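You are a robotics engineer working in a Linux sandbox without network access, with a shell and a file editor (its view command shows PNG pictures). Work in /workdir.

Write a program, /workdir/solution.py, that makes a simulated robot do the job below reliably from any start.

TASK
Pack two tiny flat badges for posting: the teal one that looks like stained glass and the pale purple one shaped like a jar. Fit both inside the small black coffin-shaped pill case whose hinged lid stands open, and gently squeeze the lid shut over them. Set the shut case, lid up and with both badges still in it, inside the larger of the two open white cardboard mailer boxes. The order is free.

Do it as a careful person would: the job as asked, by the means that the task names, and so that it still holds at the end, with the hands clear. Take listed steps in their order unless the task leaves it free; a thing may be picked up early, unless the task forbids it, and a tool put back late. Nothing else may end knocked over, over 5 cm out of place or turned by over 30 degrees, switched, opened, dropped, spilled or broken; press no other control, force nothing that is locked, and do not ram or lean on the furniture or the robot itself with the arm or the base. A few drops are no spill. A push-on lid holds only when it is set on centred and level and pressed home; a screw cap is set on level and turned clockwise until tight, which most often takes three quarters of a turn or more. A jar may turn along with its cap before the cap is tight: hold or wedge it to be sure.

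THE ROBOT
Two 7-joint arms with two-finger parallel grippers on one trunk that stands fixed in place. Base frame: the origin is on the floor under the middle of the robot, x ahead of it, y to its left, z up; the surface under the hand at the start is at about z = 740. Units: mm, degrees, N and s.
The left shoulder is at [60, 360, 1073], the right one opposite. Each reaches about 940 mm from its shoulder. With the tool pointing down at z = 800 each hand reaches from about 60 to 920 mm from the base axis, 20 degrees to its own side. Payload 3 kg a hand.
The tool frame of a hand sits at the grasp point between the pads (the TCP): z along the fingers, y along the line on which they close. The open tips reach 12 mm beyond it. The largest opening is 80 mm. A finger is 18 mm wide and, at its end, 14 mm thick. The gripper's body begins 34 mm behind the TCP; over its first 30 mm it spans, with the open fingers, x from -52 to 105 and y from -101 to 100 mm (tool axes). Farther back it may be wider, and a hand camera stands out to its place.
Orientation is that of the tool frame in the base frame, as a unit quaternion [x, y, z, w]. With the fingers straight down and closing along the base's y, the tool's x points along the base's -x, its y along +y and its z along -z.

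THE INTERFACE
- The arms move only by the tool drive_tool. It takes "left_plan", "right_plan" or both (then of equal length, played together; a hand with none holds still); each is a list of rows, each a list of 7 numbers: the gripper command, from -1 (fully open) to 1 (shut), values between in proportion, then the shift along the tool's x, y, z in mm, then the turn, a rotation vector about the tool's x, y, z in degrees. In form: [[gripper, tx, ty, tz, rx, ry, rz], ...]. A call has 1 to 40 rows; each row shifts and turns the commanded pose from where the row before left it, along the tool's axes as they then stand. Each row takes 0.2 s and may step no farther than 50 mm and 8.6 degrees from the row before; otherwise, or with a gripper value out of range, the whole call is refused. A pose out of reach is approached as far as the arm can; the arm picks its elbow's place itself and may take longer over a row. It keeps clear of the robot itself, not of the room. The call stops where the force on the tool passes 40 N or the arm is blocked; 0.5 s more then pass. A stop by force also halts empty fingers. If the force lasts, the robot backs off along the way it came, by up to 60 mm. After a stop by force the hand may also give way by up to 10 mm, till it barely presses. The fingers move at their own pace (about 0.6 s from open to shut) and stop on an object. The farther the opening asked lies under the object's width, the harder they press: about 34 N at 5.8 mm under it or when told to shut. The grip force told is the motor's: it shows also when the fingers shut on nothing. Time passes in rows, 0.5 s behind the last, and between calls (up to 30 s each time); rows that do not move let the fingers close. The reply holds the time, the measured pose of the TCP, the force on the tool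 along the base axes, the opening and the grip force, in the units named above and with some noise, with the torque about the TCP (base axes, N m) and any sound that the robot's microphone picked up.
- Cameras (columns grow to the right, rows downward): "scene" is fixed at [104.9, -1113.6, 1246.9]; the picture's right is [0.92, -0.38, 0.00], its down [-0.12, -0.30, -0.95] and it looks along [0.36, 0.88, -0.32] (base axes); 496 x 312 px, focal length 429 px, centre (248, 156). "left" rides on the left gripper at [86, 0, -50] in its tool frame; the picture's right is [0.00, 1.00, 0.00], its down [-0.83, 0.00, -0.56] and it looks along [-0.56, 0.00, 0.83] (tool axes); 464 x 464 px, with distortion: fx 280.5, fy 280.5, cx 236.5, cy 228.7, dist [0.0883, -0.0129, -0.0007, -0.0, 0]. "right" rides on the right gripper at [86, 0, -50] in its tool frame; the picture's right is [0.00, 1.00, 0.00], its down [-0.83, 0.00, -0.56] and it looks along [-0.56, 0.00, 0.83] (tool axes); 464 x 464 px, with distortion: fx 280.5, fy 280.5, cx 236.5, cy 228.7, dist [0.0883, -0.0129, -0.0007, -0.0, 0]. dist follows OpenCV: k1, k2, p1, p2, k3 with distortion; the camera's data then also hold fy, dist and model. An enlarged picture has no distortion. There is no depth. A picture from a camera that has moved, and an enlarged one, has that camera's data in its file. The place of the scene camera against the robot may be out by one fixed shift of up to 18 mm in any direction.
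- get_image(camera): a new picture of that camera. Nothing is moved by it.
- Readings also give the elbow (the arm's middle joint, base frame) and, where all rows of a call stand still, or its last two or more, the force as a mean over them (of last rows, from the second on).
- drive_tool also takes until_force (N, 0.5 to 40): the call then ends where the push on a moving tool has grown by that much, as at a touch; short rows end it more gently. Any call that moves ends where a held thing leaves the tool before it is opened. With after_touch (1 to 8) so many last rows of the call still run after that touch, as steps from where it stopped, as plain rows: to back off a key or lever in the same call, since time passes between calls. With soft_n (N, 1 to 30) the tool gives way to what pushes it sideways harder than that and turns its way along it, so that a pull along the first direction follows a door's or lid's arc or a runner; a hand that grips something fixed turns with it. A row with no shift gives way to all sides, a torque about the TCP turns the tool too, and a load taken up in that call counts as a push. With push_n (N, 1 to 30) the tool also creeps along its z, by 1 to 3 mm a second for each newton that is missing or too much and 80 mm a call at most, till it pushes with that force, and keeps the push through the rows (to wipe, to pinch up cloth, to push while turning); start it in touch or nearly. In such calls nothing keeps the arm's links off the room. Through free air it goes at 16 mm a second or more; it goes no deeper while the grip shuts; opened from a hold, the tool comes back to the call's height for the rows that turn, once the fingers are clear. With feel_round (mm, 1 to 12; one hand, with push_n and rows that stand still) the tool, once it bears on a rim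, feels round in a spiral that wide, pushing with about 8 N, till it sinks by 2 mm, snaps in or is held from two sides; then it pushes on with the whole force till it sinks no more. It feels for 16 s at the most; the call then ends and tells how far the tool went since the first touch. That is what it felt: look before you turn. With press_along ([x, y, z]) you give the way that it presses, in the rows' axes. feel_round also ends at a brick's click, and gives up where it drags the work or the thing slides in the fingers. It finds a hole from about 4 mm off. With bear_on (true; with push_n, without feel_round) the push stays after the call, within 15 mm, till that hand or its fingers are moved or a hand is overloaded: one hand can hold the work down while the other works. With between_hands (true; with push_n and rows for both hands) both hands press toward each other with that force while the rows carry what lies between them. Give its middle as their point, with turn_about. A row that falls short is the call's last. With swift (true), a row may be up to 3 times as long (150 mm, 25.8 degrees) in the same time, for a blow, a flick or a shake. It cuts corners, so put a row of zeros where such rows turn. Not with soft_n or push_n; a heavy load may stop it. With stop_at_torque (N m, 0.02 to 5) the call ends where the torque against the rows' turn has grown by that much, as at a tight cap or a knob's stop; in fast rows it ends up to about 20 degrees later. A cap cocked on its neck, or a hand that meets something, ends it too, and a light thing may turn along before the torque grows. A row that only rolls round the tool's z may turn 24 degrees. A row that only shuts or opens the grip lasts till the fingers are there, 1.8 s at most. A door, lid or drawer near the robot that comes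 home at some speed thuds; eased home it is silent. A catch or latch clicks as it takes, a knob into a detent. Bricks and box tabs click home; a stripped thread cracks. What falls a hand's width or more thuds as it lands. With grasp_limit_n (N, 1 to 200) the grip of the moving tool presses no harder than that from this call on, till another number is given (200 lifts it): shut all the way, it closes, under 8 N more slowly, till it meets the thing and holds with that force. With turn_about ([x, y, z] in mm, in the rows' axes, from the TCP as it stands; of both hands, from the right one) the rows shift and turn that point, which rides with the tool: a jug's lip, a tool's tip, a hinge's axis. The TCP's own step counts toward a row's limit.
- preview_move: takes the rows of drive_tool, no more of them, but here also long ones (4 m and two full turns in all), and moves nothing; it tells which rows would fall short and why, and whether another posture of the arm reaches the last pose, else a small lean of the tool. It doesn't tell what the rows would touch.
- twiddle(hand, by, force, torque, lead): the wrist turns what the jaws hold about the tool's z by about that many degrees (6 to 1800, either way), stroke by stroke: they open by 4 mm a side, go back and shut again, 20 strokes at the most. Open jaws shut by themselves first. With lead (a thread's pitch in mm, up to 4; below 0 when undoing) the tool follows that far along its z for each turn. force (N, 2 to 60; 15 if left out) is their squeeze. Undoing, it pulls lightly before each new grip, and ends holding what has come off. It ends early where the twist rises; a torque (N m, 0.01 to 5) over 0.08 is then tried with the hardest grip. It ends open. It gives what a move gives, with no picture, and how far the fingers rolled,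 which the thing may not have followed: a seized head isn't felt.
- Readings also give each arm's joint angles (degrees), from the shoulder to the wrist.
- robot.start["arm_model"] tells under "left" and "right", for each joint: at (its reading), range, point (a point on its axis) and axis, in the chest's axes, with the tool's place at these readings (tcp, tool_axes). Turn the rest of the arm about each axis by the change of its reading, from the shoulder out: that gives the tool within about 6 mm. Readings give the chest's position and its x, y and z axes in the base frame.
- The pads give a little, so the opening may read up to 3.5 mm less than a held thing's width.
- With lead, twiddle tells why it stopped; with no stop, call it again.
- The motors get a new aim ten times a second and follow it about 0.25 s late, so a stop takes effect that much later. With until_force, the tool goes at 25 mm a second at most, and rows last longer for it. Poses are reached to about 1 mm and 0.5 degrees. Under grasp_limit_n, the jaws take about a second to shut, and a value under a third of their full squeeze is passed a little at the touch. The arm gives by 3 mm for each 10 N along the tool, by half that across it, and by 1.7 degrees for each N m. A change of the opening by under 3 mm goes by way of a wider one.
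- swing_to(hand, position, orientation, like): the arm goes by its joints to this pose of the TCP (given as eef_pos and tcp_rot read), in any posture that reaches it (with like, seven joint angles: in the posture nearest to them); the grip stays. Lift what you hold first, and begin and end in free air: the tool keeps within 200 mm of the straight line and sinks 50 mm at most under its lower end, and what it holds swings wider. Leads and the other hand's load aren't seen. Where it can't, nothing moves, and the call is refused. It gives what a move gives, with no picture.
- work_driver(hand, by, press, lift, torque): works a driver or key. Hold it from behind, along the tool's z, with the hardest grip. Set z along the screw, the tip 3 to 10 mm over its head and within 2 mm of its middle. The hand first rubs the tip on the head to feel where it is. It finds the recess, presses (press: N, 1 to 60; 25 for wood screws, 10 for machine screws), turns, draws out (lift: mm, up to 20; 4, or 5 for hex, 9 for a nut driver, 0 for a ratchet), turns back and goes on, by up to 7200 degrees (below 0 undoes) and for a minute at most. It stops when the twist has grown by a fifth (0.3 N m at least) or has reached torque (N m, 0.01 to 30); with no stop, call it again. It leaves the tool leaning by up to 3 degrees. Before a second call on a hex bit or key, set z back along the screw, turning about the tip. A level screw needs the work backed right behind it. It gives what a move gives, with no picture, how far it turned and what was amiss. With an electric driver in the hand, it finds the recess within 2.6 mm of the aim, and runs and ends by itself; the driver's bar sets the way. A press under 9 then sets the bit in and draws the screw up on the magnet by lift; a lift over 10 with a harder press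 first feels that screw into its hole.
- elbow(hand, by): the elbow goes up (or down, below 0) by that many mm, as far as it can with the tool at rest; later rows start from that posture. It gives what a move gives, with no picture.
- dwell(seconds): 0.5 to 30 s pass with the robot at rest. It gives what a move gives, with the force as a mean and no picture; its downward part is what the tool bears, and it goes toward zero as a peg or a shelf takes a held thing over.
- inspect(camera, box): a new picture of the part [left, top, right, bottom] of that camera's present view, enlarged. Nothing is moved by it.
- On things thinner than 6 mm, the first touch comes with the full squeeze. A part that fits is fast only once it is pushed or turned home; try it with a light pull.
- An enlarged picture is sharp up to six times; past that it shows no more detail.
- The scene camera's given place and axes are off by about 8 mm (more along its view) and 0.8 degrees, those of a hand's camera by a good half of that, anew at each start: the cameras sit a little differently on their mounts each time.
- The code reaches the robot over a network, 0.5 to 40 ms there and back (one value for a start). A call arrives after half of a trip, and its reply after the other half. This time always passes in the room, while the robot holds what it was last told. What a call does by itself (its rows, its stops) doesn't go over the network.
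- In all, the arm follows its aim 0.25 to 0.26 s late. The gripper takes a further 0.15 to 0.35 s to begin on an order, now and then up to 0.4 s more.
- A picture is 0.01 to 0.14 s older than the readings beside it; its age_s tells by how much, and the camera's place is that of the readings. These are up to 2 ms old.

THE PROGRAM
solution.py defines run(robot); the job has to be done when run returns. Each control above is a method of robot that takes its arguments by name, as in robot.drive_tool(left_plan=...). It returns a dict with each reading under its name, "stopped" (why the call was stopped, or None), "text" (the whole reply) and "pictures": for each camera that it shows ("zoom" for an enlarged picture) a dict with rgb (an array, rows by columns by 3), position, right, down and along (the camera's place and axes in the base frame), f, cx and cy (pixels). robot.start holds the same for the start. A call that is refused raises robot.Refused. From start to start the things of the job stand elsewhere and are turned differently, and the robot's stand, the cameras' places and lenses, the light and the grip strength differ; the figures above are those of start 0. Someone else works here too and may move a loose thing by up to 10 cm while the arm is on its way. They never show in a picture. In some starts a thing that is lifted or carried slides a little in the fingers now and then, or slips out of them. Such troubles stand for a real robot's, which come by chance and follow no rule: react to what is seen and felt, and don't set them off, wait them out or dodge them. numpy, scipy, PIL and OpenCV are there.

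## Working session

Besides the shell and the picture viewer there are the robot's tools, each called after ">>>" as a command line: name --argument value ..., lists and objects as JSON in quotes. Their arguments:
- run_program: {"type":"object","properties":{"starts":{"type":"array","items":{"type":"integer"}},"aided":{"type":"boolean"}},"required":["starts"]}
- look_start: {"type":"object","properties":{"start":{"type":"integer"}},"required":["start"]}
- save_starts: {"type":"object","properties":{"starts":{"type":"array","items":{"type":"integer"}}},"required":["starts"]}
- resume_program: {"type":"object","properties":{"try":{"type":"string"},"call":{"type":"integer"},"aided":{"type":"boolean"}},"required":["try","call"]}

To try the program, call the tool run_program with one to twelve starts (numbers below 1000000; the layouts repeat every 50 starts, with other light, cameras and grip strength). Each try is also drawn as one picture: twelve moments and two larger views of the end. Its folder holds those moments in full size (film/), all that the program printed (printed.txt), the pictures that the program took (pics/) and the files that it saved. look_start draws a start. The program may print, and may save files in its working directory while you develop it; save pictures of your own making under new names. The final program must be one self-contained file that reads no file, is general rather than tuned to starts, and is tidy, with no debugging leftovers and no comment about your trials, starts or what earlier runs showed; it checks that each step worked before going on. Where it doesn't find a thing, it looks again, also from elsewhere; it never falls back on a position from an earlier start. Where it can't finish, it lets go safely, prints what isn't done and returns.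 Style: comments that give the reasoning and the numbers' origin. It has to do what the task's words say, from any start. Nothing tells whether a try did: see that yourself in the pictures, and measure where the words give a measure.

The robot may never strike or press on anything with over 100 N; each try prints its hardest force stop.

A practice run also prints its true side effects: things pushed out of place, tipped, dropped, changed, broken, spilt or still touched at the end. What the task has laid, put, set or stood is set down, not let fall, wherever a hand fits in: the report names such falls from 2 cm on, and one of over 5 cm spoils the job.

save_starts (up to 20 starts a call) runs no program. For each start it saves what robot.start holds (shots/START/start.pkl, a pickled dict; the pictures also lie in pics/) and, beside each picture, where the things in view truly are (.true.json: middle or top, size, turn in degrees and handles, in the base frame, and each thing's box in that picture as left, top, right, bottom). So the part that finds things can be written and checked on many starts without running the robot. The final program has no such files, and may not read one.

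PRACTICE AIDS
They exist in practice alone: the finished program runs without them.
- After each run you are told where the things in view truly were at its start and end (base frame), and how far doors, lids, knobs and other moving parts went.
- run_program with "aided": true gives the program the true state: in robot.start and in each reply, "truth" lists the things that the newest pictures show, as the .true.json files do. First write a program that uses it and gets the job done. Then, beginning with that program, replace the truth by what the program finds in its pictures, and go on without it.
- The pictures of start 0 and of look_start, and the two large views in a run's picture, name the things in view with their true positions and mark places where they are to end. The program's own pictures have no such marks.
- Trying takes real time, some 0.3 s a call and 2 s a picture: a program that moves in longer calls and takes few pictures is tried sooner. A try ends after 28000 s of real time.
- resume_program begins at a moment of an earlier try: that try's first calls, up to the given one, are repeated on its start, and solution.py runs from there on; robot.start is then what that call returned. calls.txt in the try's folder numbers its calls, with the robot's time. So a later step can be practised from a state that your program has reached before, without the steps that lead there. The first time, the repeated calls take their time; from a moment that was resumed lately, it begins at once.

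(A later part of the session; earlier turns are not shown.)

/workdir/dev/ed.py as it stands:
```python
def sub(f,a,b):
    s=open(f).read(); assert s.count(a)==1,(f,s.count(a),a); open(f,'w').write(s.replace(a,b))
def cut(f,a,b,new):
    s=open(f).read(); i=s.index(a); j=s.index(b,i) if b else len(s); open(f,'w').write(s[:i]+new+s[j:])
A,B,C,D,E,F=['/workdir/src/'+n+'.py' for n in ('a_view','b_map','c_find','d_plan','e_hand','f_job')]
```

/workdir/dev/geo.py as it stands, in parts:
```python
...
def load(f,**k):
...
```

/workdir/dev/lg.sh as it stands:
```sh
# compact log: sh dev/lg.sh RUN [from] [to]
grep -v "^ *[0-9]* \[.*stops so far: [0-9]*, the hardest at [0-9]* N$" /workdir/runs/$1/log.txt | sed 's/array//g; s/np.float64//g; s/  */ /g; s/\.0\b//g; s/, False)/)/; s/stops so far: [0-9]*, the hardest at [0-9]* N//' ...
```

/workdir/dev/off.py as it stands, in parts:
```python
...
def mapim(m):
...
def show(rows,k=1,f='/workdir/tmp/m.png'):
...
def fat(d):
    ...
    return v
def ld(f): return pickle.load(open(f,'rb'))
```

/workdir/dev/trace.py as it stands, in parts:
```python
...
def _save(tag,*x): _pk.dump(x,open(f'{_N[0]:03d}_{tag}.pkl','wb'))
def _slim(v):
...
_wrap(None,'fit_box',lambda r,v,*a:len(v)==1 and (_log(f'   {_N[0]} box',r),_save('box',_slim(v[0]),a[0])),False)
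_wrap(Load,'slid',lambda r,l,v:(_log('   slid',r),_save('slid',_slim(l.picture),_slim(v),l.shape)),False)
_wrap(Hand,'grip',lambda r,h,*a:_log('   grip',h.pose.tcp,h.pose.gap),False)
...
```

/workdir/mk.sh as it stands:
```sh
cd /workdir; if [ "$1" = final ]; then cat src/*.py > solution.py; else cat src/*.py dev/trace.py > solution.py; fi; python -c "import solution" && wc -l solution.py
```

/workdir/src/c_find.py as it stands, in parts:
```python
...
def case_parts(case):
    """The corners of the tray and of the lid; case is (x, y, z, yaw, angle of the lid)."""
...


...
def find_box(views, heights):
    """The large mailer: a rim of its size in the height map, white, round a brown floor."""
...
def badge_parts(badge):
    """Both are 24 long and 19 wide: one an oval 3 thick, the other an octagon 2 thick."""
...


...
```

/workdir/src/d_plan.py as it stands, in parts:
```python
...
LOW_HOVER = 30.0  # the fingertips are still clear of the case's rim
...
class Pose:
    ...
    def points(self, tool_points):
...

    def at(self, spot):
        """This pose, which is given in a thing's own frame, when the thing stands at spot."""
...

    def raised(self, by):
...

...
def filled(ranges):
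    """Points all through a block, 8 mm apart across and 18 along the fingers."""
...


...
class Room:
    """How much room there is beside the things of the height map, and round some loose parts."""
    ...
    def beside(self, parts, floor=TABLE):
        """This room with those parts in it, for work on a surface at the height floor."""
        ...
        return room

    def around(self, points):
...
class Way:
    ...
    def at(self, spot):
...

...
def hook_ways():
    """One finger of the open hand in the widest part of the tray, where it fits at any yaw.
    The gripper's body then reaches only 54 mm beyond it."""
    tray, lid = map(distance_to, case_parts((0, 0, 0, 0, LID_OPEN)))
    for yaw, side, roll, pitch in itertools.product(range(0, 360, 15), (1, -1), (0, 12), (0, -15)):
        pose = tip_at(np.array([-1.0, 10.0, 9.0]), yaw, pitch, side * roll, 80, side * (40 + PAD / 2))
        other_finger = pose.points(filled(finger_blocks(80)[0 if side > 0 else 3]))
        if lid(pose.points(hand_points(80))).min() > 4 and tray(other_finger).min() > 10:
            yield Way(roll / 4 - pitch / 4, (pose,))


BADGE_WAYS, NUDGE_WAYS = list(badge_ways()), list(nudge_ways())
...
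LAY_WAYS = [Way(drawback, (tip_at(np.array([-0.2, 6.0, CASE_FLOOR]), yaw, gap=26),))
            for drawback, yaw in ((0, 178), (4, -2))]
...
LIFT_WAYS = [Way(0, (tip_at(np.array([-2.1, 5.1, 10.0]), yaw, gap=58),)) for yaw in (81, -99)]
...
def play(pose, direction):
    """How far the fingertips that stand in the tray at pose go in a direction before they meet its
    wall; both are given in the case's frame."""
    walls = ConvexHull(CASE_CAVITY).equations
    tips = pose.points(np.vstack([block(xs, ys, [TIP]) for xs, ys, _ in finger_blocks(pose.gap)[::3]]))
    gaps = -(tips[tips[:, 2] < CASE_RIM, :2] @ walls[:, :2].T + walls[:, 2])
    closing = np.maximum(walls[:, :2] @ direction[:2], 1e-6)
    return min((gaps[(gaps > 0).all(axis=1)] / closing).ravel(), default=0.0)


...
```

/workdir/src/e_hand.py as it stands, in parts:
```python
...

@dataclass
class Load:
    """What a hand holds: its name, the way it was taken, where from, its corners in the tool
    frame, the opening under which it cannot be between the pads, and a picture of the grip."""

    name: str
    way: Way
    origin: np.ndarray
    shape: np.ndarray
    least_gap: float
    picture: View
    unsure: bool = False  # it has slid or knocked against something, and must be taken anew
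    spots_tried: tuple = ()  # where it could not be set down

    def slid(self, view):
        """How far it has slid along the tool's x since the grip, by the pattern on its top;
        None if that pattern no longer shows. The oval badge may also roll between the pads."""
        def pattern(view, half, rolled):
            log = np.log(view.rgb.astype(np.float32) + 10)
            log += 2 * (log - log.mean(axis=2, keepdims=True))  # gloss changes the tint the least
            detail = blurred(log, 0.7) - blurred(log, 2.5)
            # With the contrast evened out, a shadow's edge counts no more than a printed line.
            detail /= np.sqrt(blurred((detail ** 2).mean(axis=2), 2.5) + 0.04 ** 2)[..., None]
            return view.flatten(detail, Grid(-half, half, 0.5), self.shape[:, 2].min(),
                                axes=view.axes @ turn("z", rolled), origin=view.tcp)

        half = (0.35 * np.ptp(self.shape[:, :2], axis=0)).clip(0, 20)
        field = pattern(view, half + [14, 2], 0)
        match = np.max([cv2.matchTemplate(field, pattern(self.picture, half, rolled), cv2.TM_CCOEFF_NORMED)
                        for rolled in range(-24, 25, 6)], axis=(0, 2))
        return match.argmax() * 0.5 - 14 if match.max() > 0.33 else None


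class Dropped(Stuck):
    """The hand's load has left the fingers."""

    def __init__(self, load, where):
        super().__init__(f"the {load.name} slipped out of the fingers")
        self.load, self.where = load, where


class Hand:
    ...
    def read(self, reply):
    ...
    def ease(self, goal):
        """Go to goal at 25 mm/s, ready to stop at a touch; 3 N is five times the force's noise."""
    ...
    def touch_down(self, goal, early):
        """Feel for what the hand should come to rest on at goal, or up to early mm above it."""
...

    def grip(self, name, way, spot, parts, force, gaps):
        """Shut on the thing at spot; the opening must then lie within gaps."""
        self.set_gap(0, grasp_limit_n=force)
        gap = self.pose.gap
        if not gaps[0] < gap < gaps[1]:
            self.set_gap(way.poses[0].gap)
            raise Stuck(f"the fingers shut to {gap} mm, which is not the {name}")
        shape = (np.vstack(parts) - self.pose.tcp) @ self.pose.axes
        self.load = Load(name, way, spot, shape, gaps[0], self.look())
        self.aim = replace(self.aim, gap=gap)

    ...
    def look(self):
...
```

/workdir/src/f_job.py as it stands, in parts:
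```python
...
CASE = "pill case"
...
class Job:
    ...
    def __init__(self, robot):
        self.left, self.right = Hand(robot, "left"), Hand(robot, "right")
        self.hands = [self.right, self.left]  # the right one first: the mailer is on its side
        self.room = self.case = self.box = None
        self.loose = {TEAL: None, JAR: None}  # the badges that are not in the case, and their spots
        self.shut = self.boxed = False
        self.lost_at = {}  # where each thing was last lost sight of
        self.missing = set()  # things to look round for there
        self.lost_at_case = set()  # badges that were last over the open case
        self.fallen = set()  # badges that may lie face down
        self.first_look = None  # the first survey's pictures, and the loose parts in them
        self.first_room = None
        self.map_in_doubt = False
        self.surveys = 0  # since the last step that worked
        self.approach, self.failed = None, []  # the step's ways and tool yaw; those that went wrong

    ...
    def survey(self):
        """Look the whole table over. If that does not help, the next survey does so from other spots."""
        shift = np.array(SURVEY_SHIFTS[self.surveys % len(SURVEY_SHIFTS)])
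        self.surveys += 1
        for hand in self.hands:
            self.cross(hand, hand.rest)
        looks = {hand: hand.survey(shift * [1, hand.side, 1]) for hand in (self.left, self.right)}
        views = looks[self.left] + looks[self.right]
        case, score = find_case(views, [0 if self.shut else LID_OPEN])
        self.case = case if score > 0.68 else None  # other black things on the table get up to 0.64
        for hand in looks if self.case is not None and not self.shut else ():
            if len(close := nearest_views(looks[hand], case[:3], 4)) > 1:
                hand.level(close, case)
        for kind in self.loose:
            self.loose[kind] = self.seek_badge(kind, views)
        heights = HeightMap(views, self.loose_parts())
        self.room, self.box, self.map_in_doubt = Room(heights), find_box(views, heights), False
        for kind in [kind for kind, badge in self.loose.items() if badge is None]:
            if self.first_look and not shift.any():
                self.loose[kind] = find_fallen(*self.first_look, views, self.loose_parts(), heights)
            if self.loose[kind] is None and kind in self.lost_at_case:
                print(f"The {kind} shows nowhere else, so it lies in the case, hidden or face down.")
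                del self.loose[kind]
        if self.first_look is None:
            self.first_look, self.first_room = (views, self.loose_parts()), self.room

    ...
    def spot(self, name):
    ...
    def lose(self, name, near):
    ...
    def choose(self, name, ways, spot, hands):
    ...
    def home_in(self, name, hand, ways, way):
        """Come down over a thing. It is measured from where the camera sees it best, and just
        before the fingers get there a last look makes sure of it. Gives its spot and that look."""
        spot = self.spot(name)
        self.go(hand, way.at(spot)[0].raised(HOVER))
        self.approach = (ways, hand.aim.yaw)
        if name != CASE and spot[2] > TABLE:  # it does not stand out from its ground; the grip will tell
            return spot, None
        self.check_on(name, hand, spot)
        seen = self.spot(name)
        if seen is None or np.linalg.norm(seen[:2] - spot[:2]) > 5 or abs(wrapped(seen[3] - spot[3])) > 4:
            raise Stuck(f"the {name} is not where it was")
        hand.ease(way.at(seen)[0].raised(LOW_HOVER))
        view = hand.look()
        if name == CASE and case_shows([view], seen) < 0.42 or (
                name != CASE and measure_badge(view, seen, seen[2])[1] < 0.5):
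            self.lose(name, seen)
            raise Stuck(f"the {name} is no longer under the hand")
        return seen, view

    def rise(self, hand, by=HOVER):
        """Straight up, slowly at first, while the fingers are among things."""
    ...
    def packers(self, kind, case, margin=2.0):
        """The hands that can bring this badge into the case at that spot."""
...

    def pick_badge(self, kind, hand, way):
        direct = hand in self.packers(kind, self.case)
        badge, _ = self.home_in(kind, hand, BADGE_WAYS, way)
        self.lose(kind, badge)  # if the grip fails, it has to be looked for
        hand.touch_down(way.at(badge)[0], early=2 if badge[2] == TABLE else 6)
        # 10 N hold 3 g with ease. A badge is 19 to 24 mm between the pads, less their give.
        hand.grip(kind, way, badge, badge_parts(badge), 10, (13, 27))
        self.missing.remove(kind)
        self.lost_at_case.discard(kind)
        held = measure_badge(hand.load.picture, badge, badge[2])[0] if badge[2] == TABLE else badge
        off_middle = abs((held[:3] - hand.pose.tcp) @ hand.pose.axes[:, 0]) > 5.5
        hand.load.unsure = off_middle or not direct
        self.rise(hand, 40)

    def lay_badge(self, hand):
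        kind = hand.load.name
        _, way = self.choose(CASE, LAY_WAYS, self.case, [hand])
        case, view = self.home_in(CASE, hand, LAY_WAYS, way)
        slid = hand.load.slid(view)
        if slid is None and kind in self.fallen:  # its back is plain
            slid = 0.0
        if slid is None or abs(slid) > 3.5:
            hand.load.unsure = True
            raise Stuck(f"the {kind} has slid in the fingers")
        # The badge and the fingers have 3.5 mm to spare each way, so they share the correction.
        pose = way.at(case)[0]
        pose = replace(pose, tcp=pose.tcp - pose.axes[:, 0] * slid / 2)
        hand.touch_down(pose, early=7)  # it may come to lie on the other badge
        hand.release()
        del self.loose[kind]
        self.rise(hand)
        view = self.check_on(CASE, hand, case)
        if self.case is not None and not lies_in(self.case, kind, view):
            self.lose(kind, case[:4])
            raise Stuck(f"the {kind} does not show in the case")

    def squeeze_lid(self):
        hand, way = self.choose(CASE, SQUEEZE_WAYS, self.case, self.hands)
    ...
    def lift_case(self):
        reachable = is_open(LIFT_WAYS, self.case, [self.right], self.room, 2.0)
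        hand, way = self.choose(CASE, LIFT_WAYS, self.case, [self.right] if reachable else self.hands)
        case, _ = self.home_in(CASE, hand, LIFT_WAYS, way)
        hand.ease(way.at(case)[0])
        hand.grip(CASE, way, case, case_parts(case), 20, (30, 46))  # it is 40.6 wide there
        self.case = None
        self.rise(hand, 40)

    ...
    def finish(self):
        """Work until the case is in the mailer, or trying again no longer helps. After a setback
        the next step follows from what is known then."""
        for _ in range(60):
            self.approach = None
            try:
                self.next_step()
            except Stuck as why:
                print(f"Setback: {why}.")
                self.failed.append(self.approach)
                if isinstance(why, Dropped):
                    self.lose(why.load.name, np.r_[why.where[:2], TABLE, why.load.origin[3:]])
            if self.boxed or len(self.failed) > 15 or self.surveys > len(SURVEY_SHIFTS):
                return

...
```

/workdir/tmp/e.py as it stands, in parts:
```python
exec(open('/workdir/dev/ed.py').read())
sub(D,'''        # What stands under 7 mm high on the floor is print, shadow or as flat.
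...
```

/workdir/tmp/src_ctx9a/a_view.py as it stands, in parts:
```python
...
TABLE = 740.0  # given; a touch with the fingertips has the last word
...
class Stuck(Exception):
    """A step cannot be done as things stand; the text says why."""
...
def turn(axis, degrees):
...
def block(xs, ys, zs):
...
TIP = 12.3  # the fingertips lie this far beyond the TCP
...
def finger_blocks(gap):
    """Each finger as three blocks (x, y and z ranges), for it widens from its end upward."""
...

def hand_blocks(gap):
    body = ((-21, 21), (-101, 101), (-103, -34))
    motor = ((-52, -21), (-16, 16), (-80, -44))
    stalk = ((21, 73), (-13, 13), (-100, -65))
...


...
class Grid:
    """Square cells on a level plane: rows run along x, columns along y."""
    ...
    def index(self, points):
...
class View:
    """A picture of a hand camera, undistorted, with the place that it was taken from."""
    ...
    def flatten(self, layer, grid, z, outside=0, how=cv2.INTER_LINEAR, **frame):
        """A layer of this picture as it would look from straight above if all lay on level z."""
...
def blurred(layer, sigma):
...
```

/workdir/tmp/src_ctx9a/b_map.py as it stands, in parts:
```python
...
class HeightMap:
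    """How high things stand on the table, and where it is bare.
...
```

View /workdir/tmp/m.png

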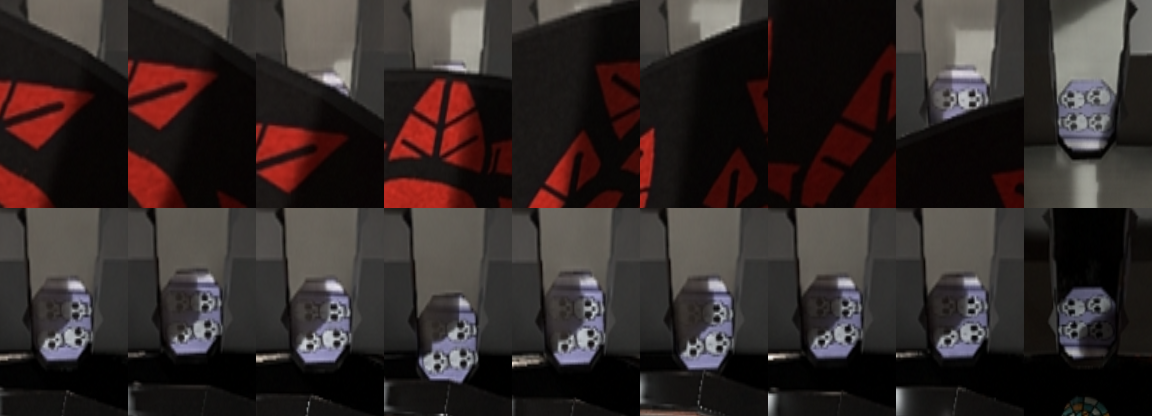

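```bash
cd /workdir && ls runs/032_start306/pics | sed -n 20,40p; f=$(ls runs/032_start306/pics/*.json | sed -n 25p); cat $f | head -c 900; echo; grep -n "get_image" runs/032_start306/calls.txt | sed -n 22,28p; ls runs/0{2[4-9],3}*/*slid.pkl | wc -l; sed -n 49,58p runs/032_start306/calls.txt
```

```text
021_left.png
023_left.json
023_left.png
026_left.json
026_left.png
028_left.json
028_left.png
032_right.json
032_right.png
034_right.json
034_right.png
036_right.json
036_right.png
038_right.json
038_right.png
041_right.json
041_right.png
043_right.json
043_right.png
045_right.json
045_right.png
{"position": [315.7, -70.2, 879.1], "right": [-0.9533, 0.302, 0.002], "down": [0.2511, 0.7889, 0.5608], "along": [0.1678, 0.5351, -0.8279], "f": 280.5, "cx": 236.5, "cy": 228.7, "fy": 280.5, "dist": [0.0883, -0.0129, -0.0007, -0.0, 0], "model": "radial", "age_s": 0.047}
51:51 79.6 s get_image
53:53 82.3 s get_image
57:57 89.3 s get_image
62:62 96.4 s get_image
64:64 99.2 s get_image
70:70 110.7 s get_image
73:73 114.6 s get_image
252
49 78.7 s drive_tool
50 79.6 s drive_tool
51 79.6 s get_image
52 82.3 s drive_tool
53 82.3 s get_image
54 84.0 s drive_tool
55 87.0 s drive_tool
56 89.3 s drive_tool
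57 89.3 s get_image
58 90.8 s drive_tool
```

```bash
cd /workdir && cat > tmp/s2.py <<'E'
exec(open('dev/off.py').read())
import json
out=[]
for f in sorted(glob.glob('runs/0[23]*/*_slid.pkl')):
    try: a,b,sh=ld(f)
    except Exception as e: continue
    if np.ptp(sh[:,0])>45: continue
    d=os.path.dirname(f); n=int(os.path.basename(f)[:3])
    a,b=fat(a),fat(b)
    js=[j for j in sorted(glob.glob(d+'/pics/*.json')) if 'true' not in j and int(os.path.basename(j)[:3])<n]
    ks=[k for k,j in enumerate(js) if np.allclose(json.load(open(j))['position'],a.told_place,atol=0.06)]
    if not ks: continue
    k=ks[-1]; p=json.load(open(js[k-1])); 
    up=p['position'][2]-a.told_place[2]
    if not 20<up<40: continue
    p['rgb']=cv2.imread(js[k-1][:-4]+'png')[...,::-1].copy()
    low=View(p,a.mount,a.tcp,a.axes,38)
    low.tcp,low.axes=a.tcp,a.axes
    out.append((f,{k:v for k,v in a.__dict__.items() if k!='grey'},{k:v for k,v in low.__dict__.items() if k!='grey'},{k:v for k,v in b.__dict__.items() if k!='grey'},sh))
pickle.dump(out,open('tmp/slid_set.pkl','wb')); print(len(out))
E
python tmp/s2.py
cat > tmp/s3.py <<'E'
exec(open('dev/off.py').read())
def match(ref,view,sh,rolls,ym):
    def pattern(view, half, rolled):
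        log = np.log(view.rgb.astype(np.float32) + 10)
        log += 2 * (log - log.mean(axis=2, keepdims=True))
        detail = blurred(log, 0.7) - blurred(log, 2.5)
        detail /= np.sqrt(blurred((detail ** 2).mean(axis=2), 2.5) + 0.04 ** 2)[..., None]
        return view.flatten(detail, Grid(-half, half, 0.5), sh[:, 2].min(), axes=view.axes @ turn("z", rolled), origin=view.tcp)
    half = (0.35 * np.ptp(sh[:, :2], axis=0)).clip(0, 20)
    field = pattern(view, half + [14, ym], 0)
    m=np.array([cv2.matchTemplate(field, pattern(ref, half, r), cv2.TM_CCOEFF_NORMED) for r in rolls])
    i=np.unravel_index(m.argmax(),m.shape)
    prof=m.max(axis=(0,2)); far=prof[np.abs(np.arange(len(prof))-i[1])>6].max()
    return i[1]*.5-14,m.max(),rolls[i[0]],i[2]*.5-ym,far
R=[]
for f,a,low,b,sh in ld('tmp/slid_set.pkl'):
    a,low,b=map(fat,(a,low,b))
    r0=match(a,b,sh,range(-24,25,6),2); r1=match(low,b,sh,range(-42,43,6),4)
    R.append((*r0,*r1))
    if abs(r0[0]-r1[0])>2 or min(r0[1],r1[1])<0.42: print(f[5:],np.array(r0),np.array(r1))
R=np.array(R); print(np.percentile(R[:,1],[5,10,25,50]),np.percentile(R[:,6],[5,10,25,50]),np.percentile(R[:,9],[50,90,100]))
g=(R[:,1]>.4)&(R[:,6]>.4); print(np.percentile((R[:,5]-R[:,0])[g],[2,10,25,50,75,90,98]), np.percentile(R[g,7],[0,5,50,95,100]),np.percentile(R[g,8],[0,5,50,95,100]))
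E
timeout 560 python tmp/s3.py
```

```text
1
[0.82 0.82 0.82 0.82] [0.81 0.81 0.81 0.81] [0.29 0.29 0.29]
[-1.5 -1.5 -1.5 -1.5 -1.5 -1.5 -1.5] [0. 0. 0. 0. 0.] [0.5 0.5 0.5 0.5 0.5]
```

```bash
cd /workdir && ls runs/032_start306/pics | wc -l; ls runs/032_start306/pics | grep png | tr '\n' ' ' | cut -c1-1200; echo; ls runs/031_start187/pics | grep png | tr '\n' ' '; grep -c get_image runs/031_start187/calls.txt
```

```text
314
000_left.png 000_right.png 000_scene.png 007_left.png 009_left.png 012_left.png 014_left.png 016_left.png 019_left.png 021_left.png 023_left.png 026_left.png 028_left.png 032_right.png 034_right.png 036_right.png 038_right.png 041_right.png 043_right.png 045_right.png 048_right.png 050_right.png 052_right.png 055_right.png 060_right.png 062_right.png 068_right.png 074_right.png 076_right.png 084_right.png 088_right.png 090_right.png 095_right.png 102_left.png 106_left.png 109_left.png 115_right.png 118_right.png 124_left.png 127_left.png 130_left.png 145_right.png 148_right.png 151_right.png 155_right.png 157_right.png 161_right.png 167_right.png 170_right.png 174_right.png 179_left.png 182_left.png 186_left.png 192_left.png 194_left.png 204_left.png 207_left.png 209_left.png 214_left.png 219_left.png 221_left.png 232_left.png 235_left.png 237_left.png 241_left.png 247_left.png 249_left.png 257_right.png 260_right.png 263_right.png 268_left.png 271_left.png 275_left.png 280_left.png 282_left.png 292_left.png 298_right.png 300_right.png 304_right.png 308_right.png 312_right.png 315_right.png 320_left.png 322_left.png 327_left.png 332_left.png 334_left.png 344_left.png 347_left.png 3

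000_left.png 000_right.png 000_scene.png 007_left.png 010_left.png 012_left.png 014_left.png 017_left.png 019_left.png 021_left.png 024_left.png 026_left.png 028_left.png 032_right.png 035_right.png 037_right.png 039_right.png 042_right.png 044_right.png 046_right.png 049_right.png 051_right.png 053_right.png 056_right.png 061_left.png 063_left.png 073_left.png 080_right.png 082_right.png 092_right.png 096_right.png 098_right.png 103_right.png 109_right.png 111_right.png 118_right.png 122_right.png 124_right.png 129_right.png 134_right.png 137_right.png 140_right.png 157_right.png 160_right.png 164_right.png 169_left.png 172_left.png 176_left.png 182_left.png 184_left.png 191_left.png 194_left.png 197_left.png 200_left.png 207_left.png 209_left.png 211_left.png 213_left.png 215_left.png 218_left.png 220_left.png 222_left.png 224_left.png 226_left.png 229_right.png 231_right.png 233_right.png 236_right.png 238_right.png 240_right.png 242_right.png 244_right.png 246_right.png 248_right.png 250_right.png 255_right.png 257_right.png 270_right.png 273_right.png 275_right.png 278_right.png 285_right.png 287_right.png 294_right.png 81
```

```bash
cd /workdir && python - <<'E'
s=open('tmp/s2.py').read()
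s=s.replace("""js=[j for j in sorted(glob.glob(d+'/pics/*.json')) if 'true' not in j and int(os.path.basename(j)[:3])<n]""","""js=sorted([j for j in glob.glob(d+'/pics/*.json') if 'true' not in j and not os.path.basename(j).startswith('000')],key=lambda j:int(os.path.basename(j).split('_')[0]))
    js=js[:sum(1 for l in open(d+'/calls.txt') if 'get_image' in l and int(l.split()[0])<n)]""")
open('tmp/s2.py','w').write(s)
E
python tmp/s2.py; timeout 560 python tmp/s3.py
```

```text
145
024_start125/090_slid.pkl [ 0.    0.27  6.   -0.5   0.19] [ -1.     0.35 -12.     0.     0.18]
025_start157/151_slid.pkl [ 0.5   0.63  0.   -0.5   0.31] [ 8.    0.56 18.    1.    0.23]
025_start158/130_slid.pkl [  9.     0.13 -24.     2.     0.13] [ 1.    0.68 12.   -2.    0.35]
025_start160/141_slid.pkl [ 0.5   0.91  0.   -0.5   0.35] [-2.5   0.76 12.    1.    0.32]
027_start162/137_slid.pkl [-1.    0.58  0.    0.5   0.36] [ 2.5   0.74 18.   -1.    0.37]
028_start174/121_slid.pkl [-0.5   0.21 18.    0.5   0.17] [5.5  0.64 6.   0.   0.38]
029_start183/132_slid.pkl [-1.    0.7   0.    1.    0.42] [ 1.5   0.79 12.    1.    0.41]
031_start187/155_slid.pkl [ -6.     0.22 -24.    -2.     0.22] [ -2.     0.27 -18.     2.5    0.26]
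031_start188/164_slid.pkl [-13.5    0.15   0.     0.5    0.14] [ 5.5   0.66 24.    1.    0.35]
032_start306/165_slid.pkl [  1.5    0.16 -24.     0.5    0.15] [2.   0.76 6.   0.5  0.34]
032_start306/190_slid.pkl [-1.5   0.14 24.   -0.5   0.14] [0.5  0.8  0.   0.5  0.34]
032_start306/215_slid.pkl [ -0.5    0.21 -18.     2.     0.15] [1.   0.75 0.   0.   0.31]
032_start306/246_slid.pkl [-8.5   0.21 24.    1.5   0.17] [6.5  0.68 6.   0.   0.39]
032_start306/294_slid.pkl [10.5   0.17 24.   -0.5   0.15] [ 1.5   0.69  0.   -1.    0.34]
032_start306/362_slid.pkl [-4.    0.18  6.    0.5   0.14] [1.5  0.68 0.   0.5  0.32]
032_start306/387_slid.pkl [-10.     0.12  24.     0.     0.1 ] [1.   0.75 0.   0.   0.35]
032_start306/512_slid.pkl [ 8.5   0.4  12.    0.    0.33] [0.5  0.79 0.   0.5  0.32]
032_start313/146_slid.pkl [ 4.    0.53  0.   -1.    0.23] [  7.     0.53 -12.     0.     0.31]
[0.21 0.45 0.66 0.77] [0.54 0.62 0.7  0.78] [0.29 0.4  0.46]
[-1.5  -1.    0.    0.5   1.    1.5   2.69] [-18.  -6.   0.  12.  24.] [-2.5 -1.5  0.   1.5  3.5]
```

```bash
cd /workdir && cat > tmp/s4.py <<'E'
exec(open('dev/off.py').read())
d='runs/032_start309/'
ims=[]
for n,k in ((128,1),(194,1),(235,1)):
    name,vs,near,r,t=ld(d+f'{n:03d}_sight.pkl'); v=fat(vs[k])
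    g=Grid.around((480,215),70,0.4); ims.append(v.flatten(v.rgb,g,742)[::-1,::-1])
top,bare=ld(d+'176_map.pkl'); m=types.SimpleNamespace(top=top,bare=bare)
im=mapim(m)[::-1,::-1]; i=np.rint(HeightMap.grid.index(np.array([480,215.]))).astype(int)
ims.append(cv2.resize(im[i[0]-35:i[0]+35,i[1]-35:i[1]+35][::-1,::-1],(350,350),interpolation=cv2.INTER_NEAREST))
show([ims],1)
E
python tmp/s4.py; sed -n '/^11[0-9] /p' runs/032_start309/moves.txt | cut -c1-150; grep -o "Setback: the .* slipped" -h runs/0[23]*/printed.txt | sort | uniq -c
```

```text
111 171.9 r 7 [402.7, -188.5, 755.0] 38.6 0.0 [0.1, -0.2, 0.8]
112 174.2 r 25 [403.2, -189.1, 752.5] 38.6 0.0 [0.2, 0.2, 0.5] stopped in row 9 (righ..touch
113 176.9 r 4 [403.1, -189.7, 752.5] 18.2 8.6 [0.2, -0.2, 0.1]
115 178.4 r 5 [402.3, -190.2, 777.3] 18.2 8.5 [-0.2, -0.6, 0.9]
116 179.3 r 2 [401.5, -190.2, 791.2] 18.2 8.8 [0.0, 0.8, 0.1]
117 183.6 r 22 [545.1, 111.1, 822.2] 4.7 0.0 [-0.9, 0.7, -0.6] stopped in row 19 (right hand): the held thing left the tool; the commanded pose is now
118 188.9 r 21 [421.8, -623.5, 1080.7] 80.0 0.0 [-0.6, -0.1, 0.0]
119 189.8 r 2 [421.1, -619.3, 1079.9] 80.0 0.0 [0.3, -0.2, -0.8]
     11 Setback: the jar badge slipped
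      5 Setback: the pill case slipped
      4 Setback: the teal badge slipped
```

View /workdir/tmp/m.png

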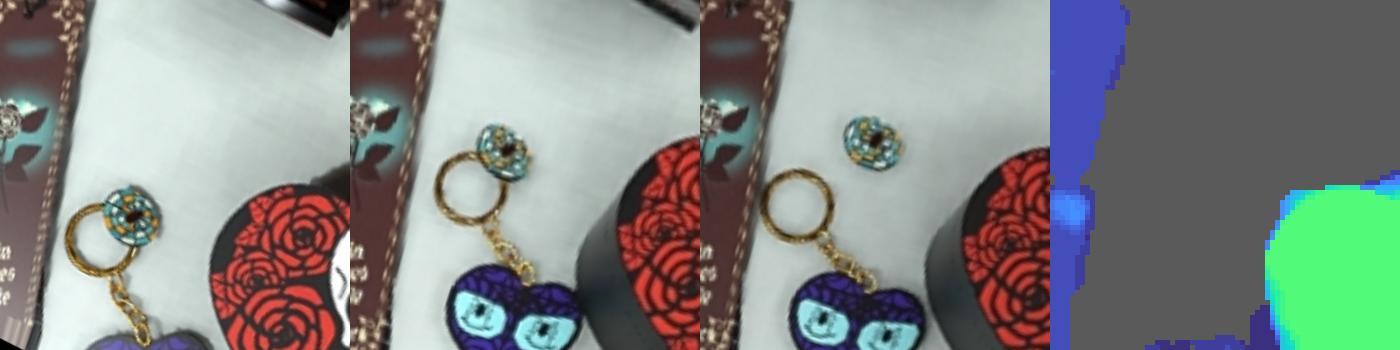

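```bash
cd /workdir && for s in 301 302 304; do grep -B2 -A1 "passed its limit" runs/032_start$s/moves.txt | cut -c1-330; echo; done; sh dev/lg.sh 032_start313 | grep -v level | cut -c1-150 | sed -n 3,62p; sh dev/lg.sh 032_start307 | grep -v level | grep -v lies_in | cut -c1-150 | grep -B5 -A3 '!!'
```

```text
112 192.5 r 11 [342.3, -124.4, 783.0] 38.3 0.1 [-0.3, 0.1, 0.5]
114 194.5 r 7 [341.6, -125.2, 757.1] 38.3 0.1 [1.3, -0.4, -0.2]
115 197.5 r 28 [342.9, -125.6, 752.3] 38.3 0.0 [-1.1, -0.9, 3.9] stopped in row 13 (right hand): the force on the tool passed its limit at 40 N (the readings are from after the stop); the commanded pose is now the measured one
116 200.7 r 4 [342.9, -125.6, 752.4] 15.9 6.6 [-0.4, 0.5, 0.2]

100 157.6 r 5 [399.9, -239.7, 774.0] 15.7 8.7 [0.6, 0.3, 0.4]
101 166.2 r 40 [400.4, -240.7, 758.0] 15.7 8.9 [0.0, -0.2, 0.3]
102 170.2 r 31 [400.0, -240.5, 752.5] 15.7 9.0 [0.2, 0.3, 0.3] stopped in row 18 (right hand): the force on the tool passed its limit at 40 N (the readings are from after the stop); the commanded pose is now the measured one
103 171.9 r 4 [400.0, -240.5, 752.7] 21.2 0.1 [0.0, -0.9, 0.1]

127 226.9 r 11 [378.3, -85.8, 781.1] 42.5 0.1 [0.4, 0.3, 0.7]
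129 228.6 r 6 [379.9, -83.5, 756.7] 38.1 0.1 [-0.3, -0.1, -0.5]
130 231.7 r 27 [380.1, -83.3, 752.4] 38.1 0.1 [-0.1, 0.0, 0.6] stopped in row 13 (right hand): the force on the tool passed its limit at 40 N (the readings are from after the stop); the commanded pose is now the measured one
131 234.8 r 4 [380.1, -83.3, 752.4] 15.8 8.4 [0.3, 0.4, -0.4]

 drag None
 drag None
 drag ('right', 330, 0, 0, 80, ([673.1, 120.4, 740. , 340.4, 115. ]), ([-7. , 1.6]))
#48 slide_case right
 51 sight pill case [744.2 106.6 740. 340.5 115. ] 0.95 ([746, 106, 748], -13, 0, 115)
 61 sight pill case [677.9 127.6 740. 19.3 115. ] 0.98 ([679, 128, 748], 26, 0, 115)
 drag ('right', 180, 0, 0, 6, ([661.9, 119.6, 740. , 7.3, 115. ]), ([-0.9, -0.4]))
#61 slide_case right
 64 sight pill case [678.2 128.1 740. 19.2 115. ] 0.64 ([679, 128, 748], 26, 0, 115)
 74 sight pill case [661.1 120.1 740. 8.1 115. ] 0.72 ([662, 120, 748], 15, 0, 115)
#74 pick_badge teal badge right
 77 sight teal badge [ 552.4 -365.1 740. 29.4] ([553, -365, 741], 38, 0)
 way 0 0 38
 81 [551.9, -365.3, 752.2] 37.9 stopped in row 11 (rig..touch
 grip [ 551.9 -365.2 752.3] 18.5
#85 lay_badge right
 way right 178 0 0 26 25
 88 sight pill case [661.2 120.1 740. 8.2 115. ] 0.67 ([662, 120, 748], 15, 0, 115)
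 slid -2
 92 [660.5, 125.8, 755.2] 18.5 stopped in row 28 (rig..touch
 96 sight pill case [661.2 120.4 740. 8.4 115. ] 0.71 ([662, 120, 748], 15, 0, 115)
 lies_in False ([655, 125, 744], -166, 0)
 !! the teal badge does not show in the case
#96 look_round teal badge
 lies_in True ([655, 125, 744], -166, 0)
#107 pick_badge jar badge right
 112 sight jar badge [ 484.6 -127.5 740. 57.8] ([485, -127, 741], -107, 0)
 way -15 0 38
 116 [483.9, -127.2, 752.2] 37.8 stopped in row 11 (rig..touch
 grip [ 483.9 -127.2 752.2] 15.9
#120 lay_badge right
 way right 178 0 0 26 25
 121 [520.4, -74.8, 851.7] 0.1 heard: thud stopped in row 10 (right hand): the held thing left the tool; the commanded pose is now the measured one
 !! the jar badge slipped out of the fingers
#121 look_round jar badge
 lies_in False ([489, -123, 741], -111, 0)
 lies_in False ([489, -123, 741], -111, 0)
 lies_in False ([489, -123, 741], -111, 0)
 130 sight jar badge [ 489.2 -122.7 740. 54.5] ([489, -123, 741], -111, 0)
#130 pick_badge jar badge right
 133 sight jar badge [ 488.5 -123.7 740. 54.5] ([489, -123, 741], -111, 0)
 way -15 0 38
 137 [488.3, -122.8, 752.4] 37.7 stopped in row 14 (rig..touch
 grip [ 487.5 -123.1 752.3] 15.7
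#141 lay_badge right
 way right 178 0 0 26 25
 144 sight pill case [661.2 119.9 740. 8.5 115. ] 0.68 ([662, 120, 748], 15, 0, 115)
 slid 4
 !! the jar badge has slid in the fingers
#146 put_down right
 151 [488.7, -123.2, 752.3] 15.7 stopped in row 19 (rig..touch
 155 sight jar badge [ 485.5 -126. 740. 54.5] ([486, -126, 741], -122, 0)
#155 pick_badge jar badge right
 158 sight jar badge [ 485.8 -126.4 740. 54.5] ([486, -126, 741], -122, 0)
 way 0 0 29
 162 [485.4, -125.9, 752.4] 29 stopped in row 12 (rig..touch
 grip [ 485.4 -125.9 752.5] 15.9
#166 lay_badge right
 way right -2 0 0 26 23
 167 [516.1, -82.6, 837.2] 0.1 stopped in row 7 (right hand): the held thing left the tool; the commanded pose is now the measured one
 92 [664.1, 104.4, 755.4] 15.9 stopped in row 25 (rig..touch
 96 sight pill case [662.3 108.9 740. 186.5 115. ] 0.98 ([662, 109, 748], -167, 0, 115)
#96 nudge_badge teal badge
 nudge ('right', 0, 4, 2, ([ 438.4, -422.9, 740. , -7.3]))
 100 [416.2, -423.3, 753.1] 0 stopped in row 16 (rig..touch
 !! the teal badge is not under the fingertips
#100 look_round teal badge
 109 sight teal badge [ 426. -507.2 740. -20. ] ([427, -508, 741], -21, 0)
#109 pick_badge teal badge right
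```

```bash
cd /workdir && cat runs/*/moves.txt | grep -o "passed its limit at [0-9]* N" | sort | uniq -c; grep -H "passed its limit" runs/0{24,25,26,27,28,29,30,31,32}*/moves.txt 2>/dev/null | cut -c6-125; python - <<'E'
import glob,re,numpy as np
R=[]
for f in glob.glob('runs/0[23]*/moves.txt'):
    for l in open(f):
        if 'touch' in l or 'passed its' in l:
            m=re.match(r'\d+ \S+ (\w) (\d+) \[(.*?)\] (\S+)',l); p=list(map(float,m[3].split(',')))
            if p[2]<753.6: R.append((m[1]=='r',*p,float(m[4]),'passed its' in l))
R=np.array(R); print(len(R),R[:,-1].sum())
for lo,hi in ((0,380),(380,420),(420,500),(500,900)):
    for h in (0,1):
        k=(R[:,1]>=lo)&(R[:,1]<hi)&(R[:,0]==h); print(lo,hi,'lr'[h],k.sum(),R[k,-1].sum())
E
```

```text
     10 passed its limit at 40 N
025_start159/moves.txt:83 127.6 r 28 [400.5, -188.9, 752.5] 38.0 0.1 [0.5, 0.1, 0.8] stopped in row 11 (right hand): the
030_start226/moves.txt:68 105.1 r 26 [381.4, -192.6, 752.3] 37.4 0.1 [0.4, -0.5, -0.1] stopped in row 11 (right hand): t
031_start187/moves.txt:83 133.7 r 27 [421.2, -339.9, 752.4] 38.4 0.1 [0.5, -2.0, 1.5] stopped in row 12 (right hand): th
032_start301/moves.txt:115 197.5 r 28 [342.9, -125.6, 752.3] 38.3 0.0 [-1.1, -0.9, 3.9] stopped in row 13 (right hand): 
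032_start302/moves.txt:102 170.2 r 31 [400.0, -240.5, 752.5] 15.7 9.0 [0.2, 0.3, 0.3] stopped in row 18 (right hand): th
032_start304/moves.txt:130 231.7 r 27 [380.1, -83.3, 752.4] 38.1 0.1 [-0.1, 0.0, 0.6] stopped in row 13 (right hand): th
208 7.0
0 380 l 34 0.0
0 380 r 34 1.0
380 420 l 7 1.0
380 420 r 35 4.0
420 500 l 14 0.0
420 500 r 51 1.0
500 900 l 1 0.0
500 900 r 32 0.0
```

```bash
cd /workdir && sed -i 's/if np.ptp(sh\[:,0\])>45: continue/if np.ptp(sh[:,0])<45: continue/; s#tmp/slid_set.pkl#tmp/slid_set_case.pkl#' tmp/s2.py && python tmp/s2.py && sed 's#tmp/slid_set.pkl#tmp/slid_set_case.pkl#; s/range(-42,43,6)/range(-30,31,6)/' tmp/s3.py > tmp/s3c.py && timeout 560 python tmp/s3c.py
```

```text
122
025_start152/122_slid.pkl [1.   0.66 0.   0.   0.14] [-2.    0.68  0.   -1.    0.13]
025_start152/124_slid.pkl [0.5  0.67 0.   0.   0.09] [-2.5   0.65  0.   -1.    0.13]
027_start211/193_slid.pkl [ 0.5   0.63  0.   -0.5   0.16] [-2.5   0.63  0.   -2.    0.16]
027_start211/195_slid.pkl [0.5  0.63 0.   0.   0.14] [-2.5   0.62  0.   -1.5   0.16]
028_start174/184_slid.pkl [-4.    0.45 -6.    0.    0.13] [-3.5   0.38 -6.   -1.    0.11]
028_start174/186_slid.pkl [-3.5   0.43 -6.    0.5   0.13] [-3.    0.38 -6.   -0.5   0.11]
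031_start203/212_slid.pkl [-0.5   0.39  0.    0.    0.08] [-1.5   0.59  0.    0.5   0.13]
031_start203/214_slid.pkl [ 0.    0.39  0.   -0.5   0.08] [-1.    0.59  0.    0.    0.13]
[0.45 0.51 0.56 0.61] [0.48 0.52 0.57 0.62] [0.13 0.16 0.18]
[-3.  -2.  -1.  -0.5  0.   0.   1. ] [0. 0. 0. 0. 0.] [-2.  -2.  -0.5  1.5  2. ]
```

```bash
cd /workdir && python - <<'E'
exec(open('dev/ed.py').read())
cut(E,'''@dataclass
class Load:''','''class Dropped''','''@dataclass
class Load:
    """What a hand holds: its name, the way it was taken, where from, its corners in the tool
    frame, the opening under which it cannot be between the pads, the hand's pose at the grip,
    and a picture of it from just before."""

    name: str
    way: Way
    origin: np.ndarray
    shape: np.ndarray
    least_gap: float
    grip: Pose
    picture: View
    unsure: bool = False  # it has slid or knocked against something, and must be taken anew
    spots_tried: tuple = ()  # where it could not be set down

    def slid(self, view):
        """How far it has moved along the tool's x since the fingers came round it, by the pattern
        on its top; None if that pattern does not show. The pads also centre it and turn it square."""
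        def pattern(view, half, axes, origin):
            log = np.log(view.rgb.astype(np.float32) + 10)
            log += 2 * (log - log.mean(axis=2, keepdims=True))  # gloss changes the tint the least
            detail = blurred(log, 0.7) - blurred(log, 2.5)
            # With the contrast evened out, a shadow's edge counts no more than a printed line.
            detail /= np.sqrt(blurred((detail ** 2).mean(axis=2), 2.5) + 0.04 ** 2)[..., None]
            top = self.shape[:, 2].min()
            return view.flatten(detail, Grid(-half, half, 0.5), top, axes=axes, origin=origin)

        half = (0.35 * np.ptp(self.shape[:, :2], axis=0)).clip(0, 20)
        field = pattern(view, half + [14, 4], view.axes, view.tcp)
        stamps = (pattern(self.picture, half, self.grip.axes @ turn("z", turned), self.grip.tcp)
                  for turned in range(-30, 31, 6))
        match = np.max([cv2.matchTemplate(field, stamp, cv2.TM_CCOEFF_NORMED) for stamp in stamps],
                       axis=(0, 2))
        return match.argmax() * 0.5 - 14 if match.max() > 0.33 else None


''')
sub(E,'''    def grip(self, name, way, spot, parts, force, gaps):
        """Shut on the thing at spot; the opening must then lie within gaps."""
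''','''    def grip(self, name, way, spot, parts, view, force, gaps):
        """Shut on the thing that view shows at spot; the opening must then lie within gaps."""
''')
sub(E,"Load(name, way, spot, shape, gaps[0], self.look())","Load(name, way, spot, shape, gaps[0], self.pose, view)")
sub(F,'''        if name != CASE and spot[2] > TABLE:  # it does not stand out from its ground; the grip will tell
            return spot, None
''','''        if name != CASE and spot[2] > TABLE:  # it does not stand out from its ground; the grip will tell
            hand.ease(way.at(spot)[0].raised(LOW_HOVER))
            return spot, hand.look()
''')
cut(F,'''    def pick_badge(self''','''        # The badge and the fingers have 3.5''','''    def pick_badge(self, kind, hand, way):
        direct = hand in self.packers(kind, self.case)
        badge, view = self.home_in(kind, hand, BADGE_WAYS, way)
        self.lose(kind, badge)  # if the grip fails, it has to be looked for
        pose = way.at(badge)[0]
        hand.touch_down(pose, early=2 if badge[2] == TABLE else 6)
        # A wire or a ring is too thin for the map. Shutting would drag it along and miss the badge.
        if badge[2] == TABLE and hand.pose.tcp[2] > pose.tcp[2] + 1.8:
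            prints = [pose.points(block(xs, ys, (TIP - 1, TIP + 3))) for xs, ys, _ in finger_ends(pose.gap)]
            self.bumps += prints
            self.room = self.room.beside(prints)
            raise Stuck(f"a finger came down on something beside the {kind}")
        # 10 N hold 3 g with ease. A badge is 19 to 24 mm between the pads, less their give.
        hand.grip(kind, way, badge, badge_parts(badge), view, 10, (13, 27))
        self.missing.remove(kind)
        self.lost_at_case.discard(kind)
        hand.load.unsure = not direct
        self.rise(hand, 40)
        if direct:
            self.badge_offset(hand, hand.look())

    def badge_offset(self, hand, view):
        """How far the held badge is off the pads' middle; with more than 4.5 mm it is taken anew."""
        kind, slid = hand.load.name, hand.load.slid(view)
        if slid is None and (kind in self.fallen or hand.load.origin[2] > TABLE):
            return 0.0  # its back is plain, and other ground than the table mixes with its pattern
        if slid is None or abs(slid) > 4.5:
            hand.load.unsure = True
            raise Stuck(f"the {kind} has slid in the fingers")
        return slid

    def lay_badge(self, hand):
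        kind = hand.load.name
        _, way = self.choose(CASE, LAY_WAYS, self.case, [hand])
        case, view = self.home_in(CASE, hand, LAY_WAYS, way)
        slid = self.badge_offset(hand, view)
''')
sub(F,'''        case, _ = self.home_in(CASE, hand, LIFT_WAYS, way)
        hand.ease(way.at(case)[0])
        hand.grip(CASE, way, case, case_parts(case), 20, (30, 46))''','''        case, view = self.home_in(CASE, hand, LIFT_WAYS, way)
        hand.ease(way.at(case)[0])
        hand.grip(CASE, way, case, case_parts(case), view, 20, (30, 46))''')
sub(F,'''        self.room, self.box, self.map_in_doubt = Room(heights), find_box(views, heights), False
''','''        self.room, self.map_in_doubt = Room(heights).beside(self.bumps), False
        self.box = find_box(views, heights)
''')
sub(F,'''        self.first_look = None ''','''        self.bumps = []  # patches of table where the fingers met something that the map does not show
        self.first_look = None ''')
sub(F,"for _ in range(60):","for _ in range(100):")
sub(F,"len(self.failed) > 15","len(self.failed) > 24")
sub(A,'''def hand_blocks(gap):''','''def finger_ends(gap):
    return finger_blocks(gap)[::3]


def hand_blocks(gap):''')
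sub(D,"for xs, ys, _ in finger_blocks(pose.gap)[::3]]","for xs, ys, _ in finger_ends(pose.gap)]")
sub(D,"filled(finger_blocks(80)[0 if side > 0 else 3])","filled(finger_ends(80)[0 if side > 0 else 1])")
s=open('dev/trace.py').read()
s=s.replace("_save('slid',_slim(l.picture),_slim(v),l.shape)","_save('slid2',_slim(l.picture),_slim(v),l.shape,l.grip.tcp,l.grip.axes)")
open('dev/trace.py','w').write(s)
E
awk '{ if (length($0) > 110) print FILENAME": "FNR": "length($0) }' src/*.py; sh mk.sh; cat dev/dry.sh; grep -n "slid\|Load\|grip\|measure_badge" dev/dry*.py | cut -c1-220
```

```text
1890 solution.py
cd /workdir; (python dev/z1.py $1 0 $2 > tmp/a.txt & python dev/z1.py $1 1 $2 > tmp/b.txt; wait) 2>&1; cat tmp/a.txt tmp/b.txt | grep -v "not in the start" | sort -n | sed 's/  */ /g; s/\. / /g'grep: dev/dry*.py: No such file or directory
```

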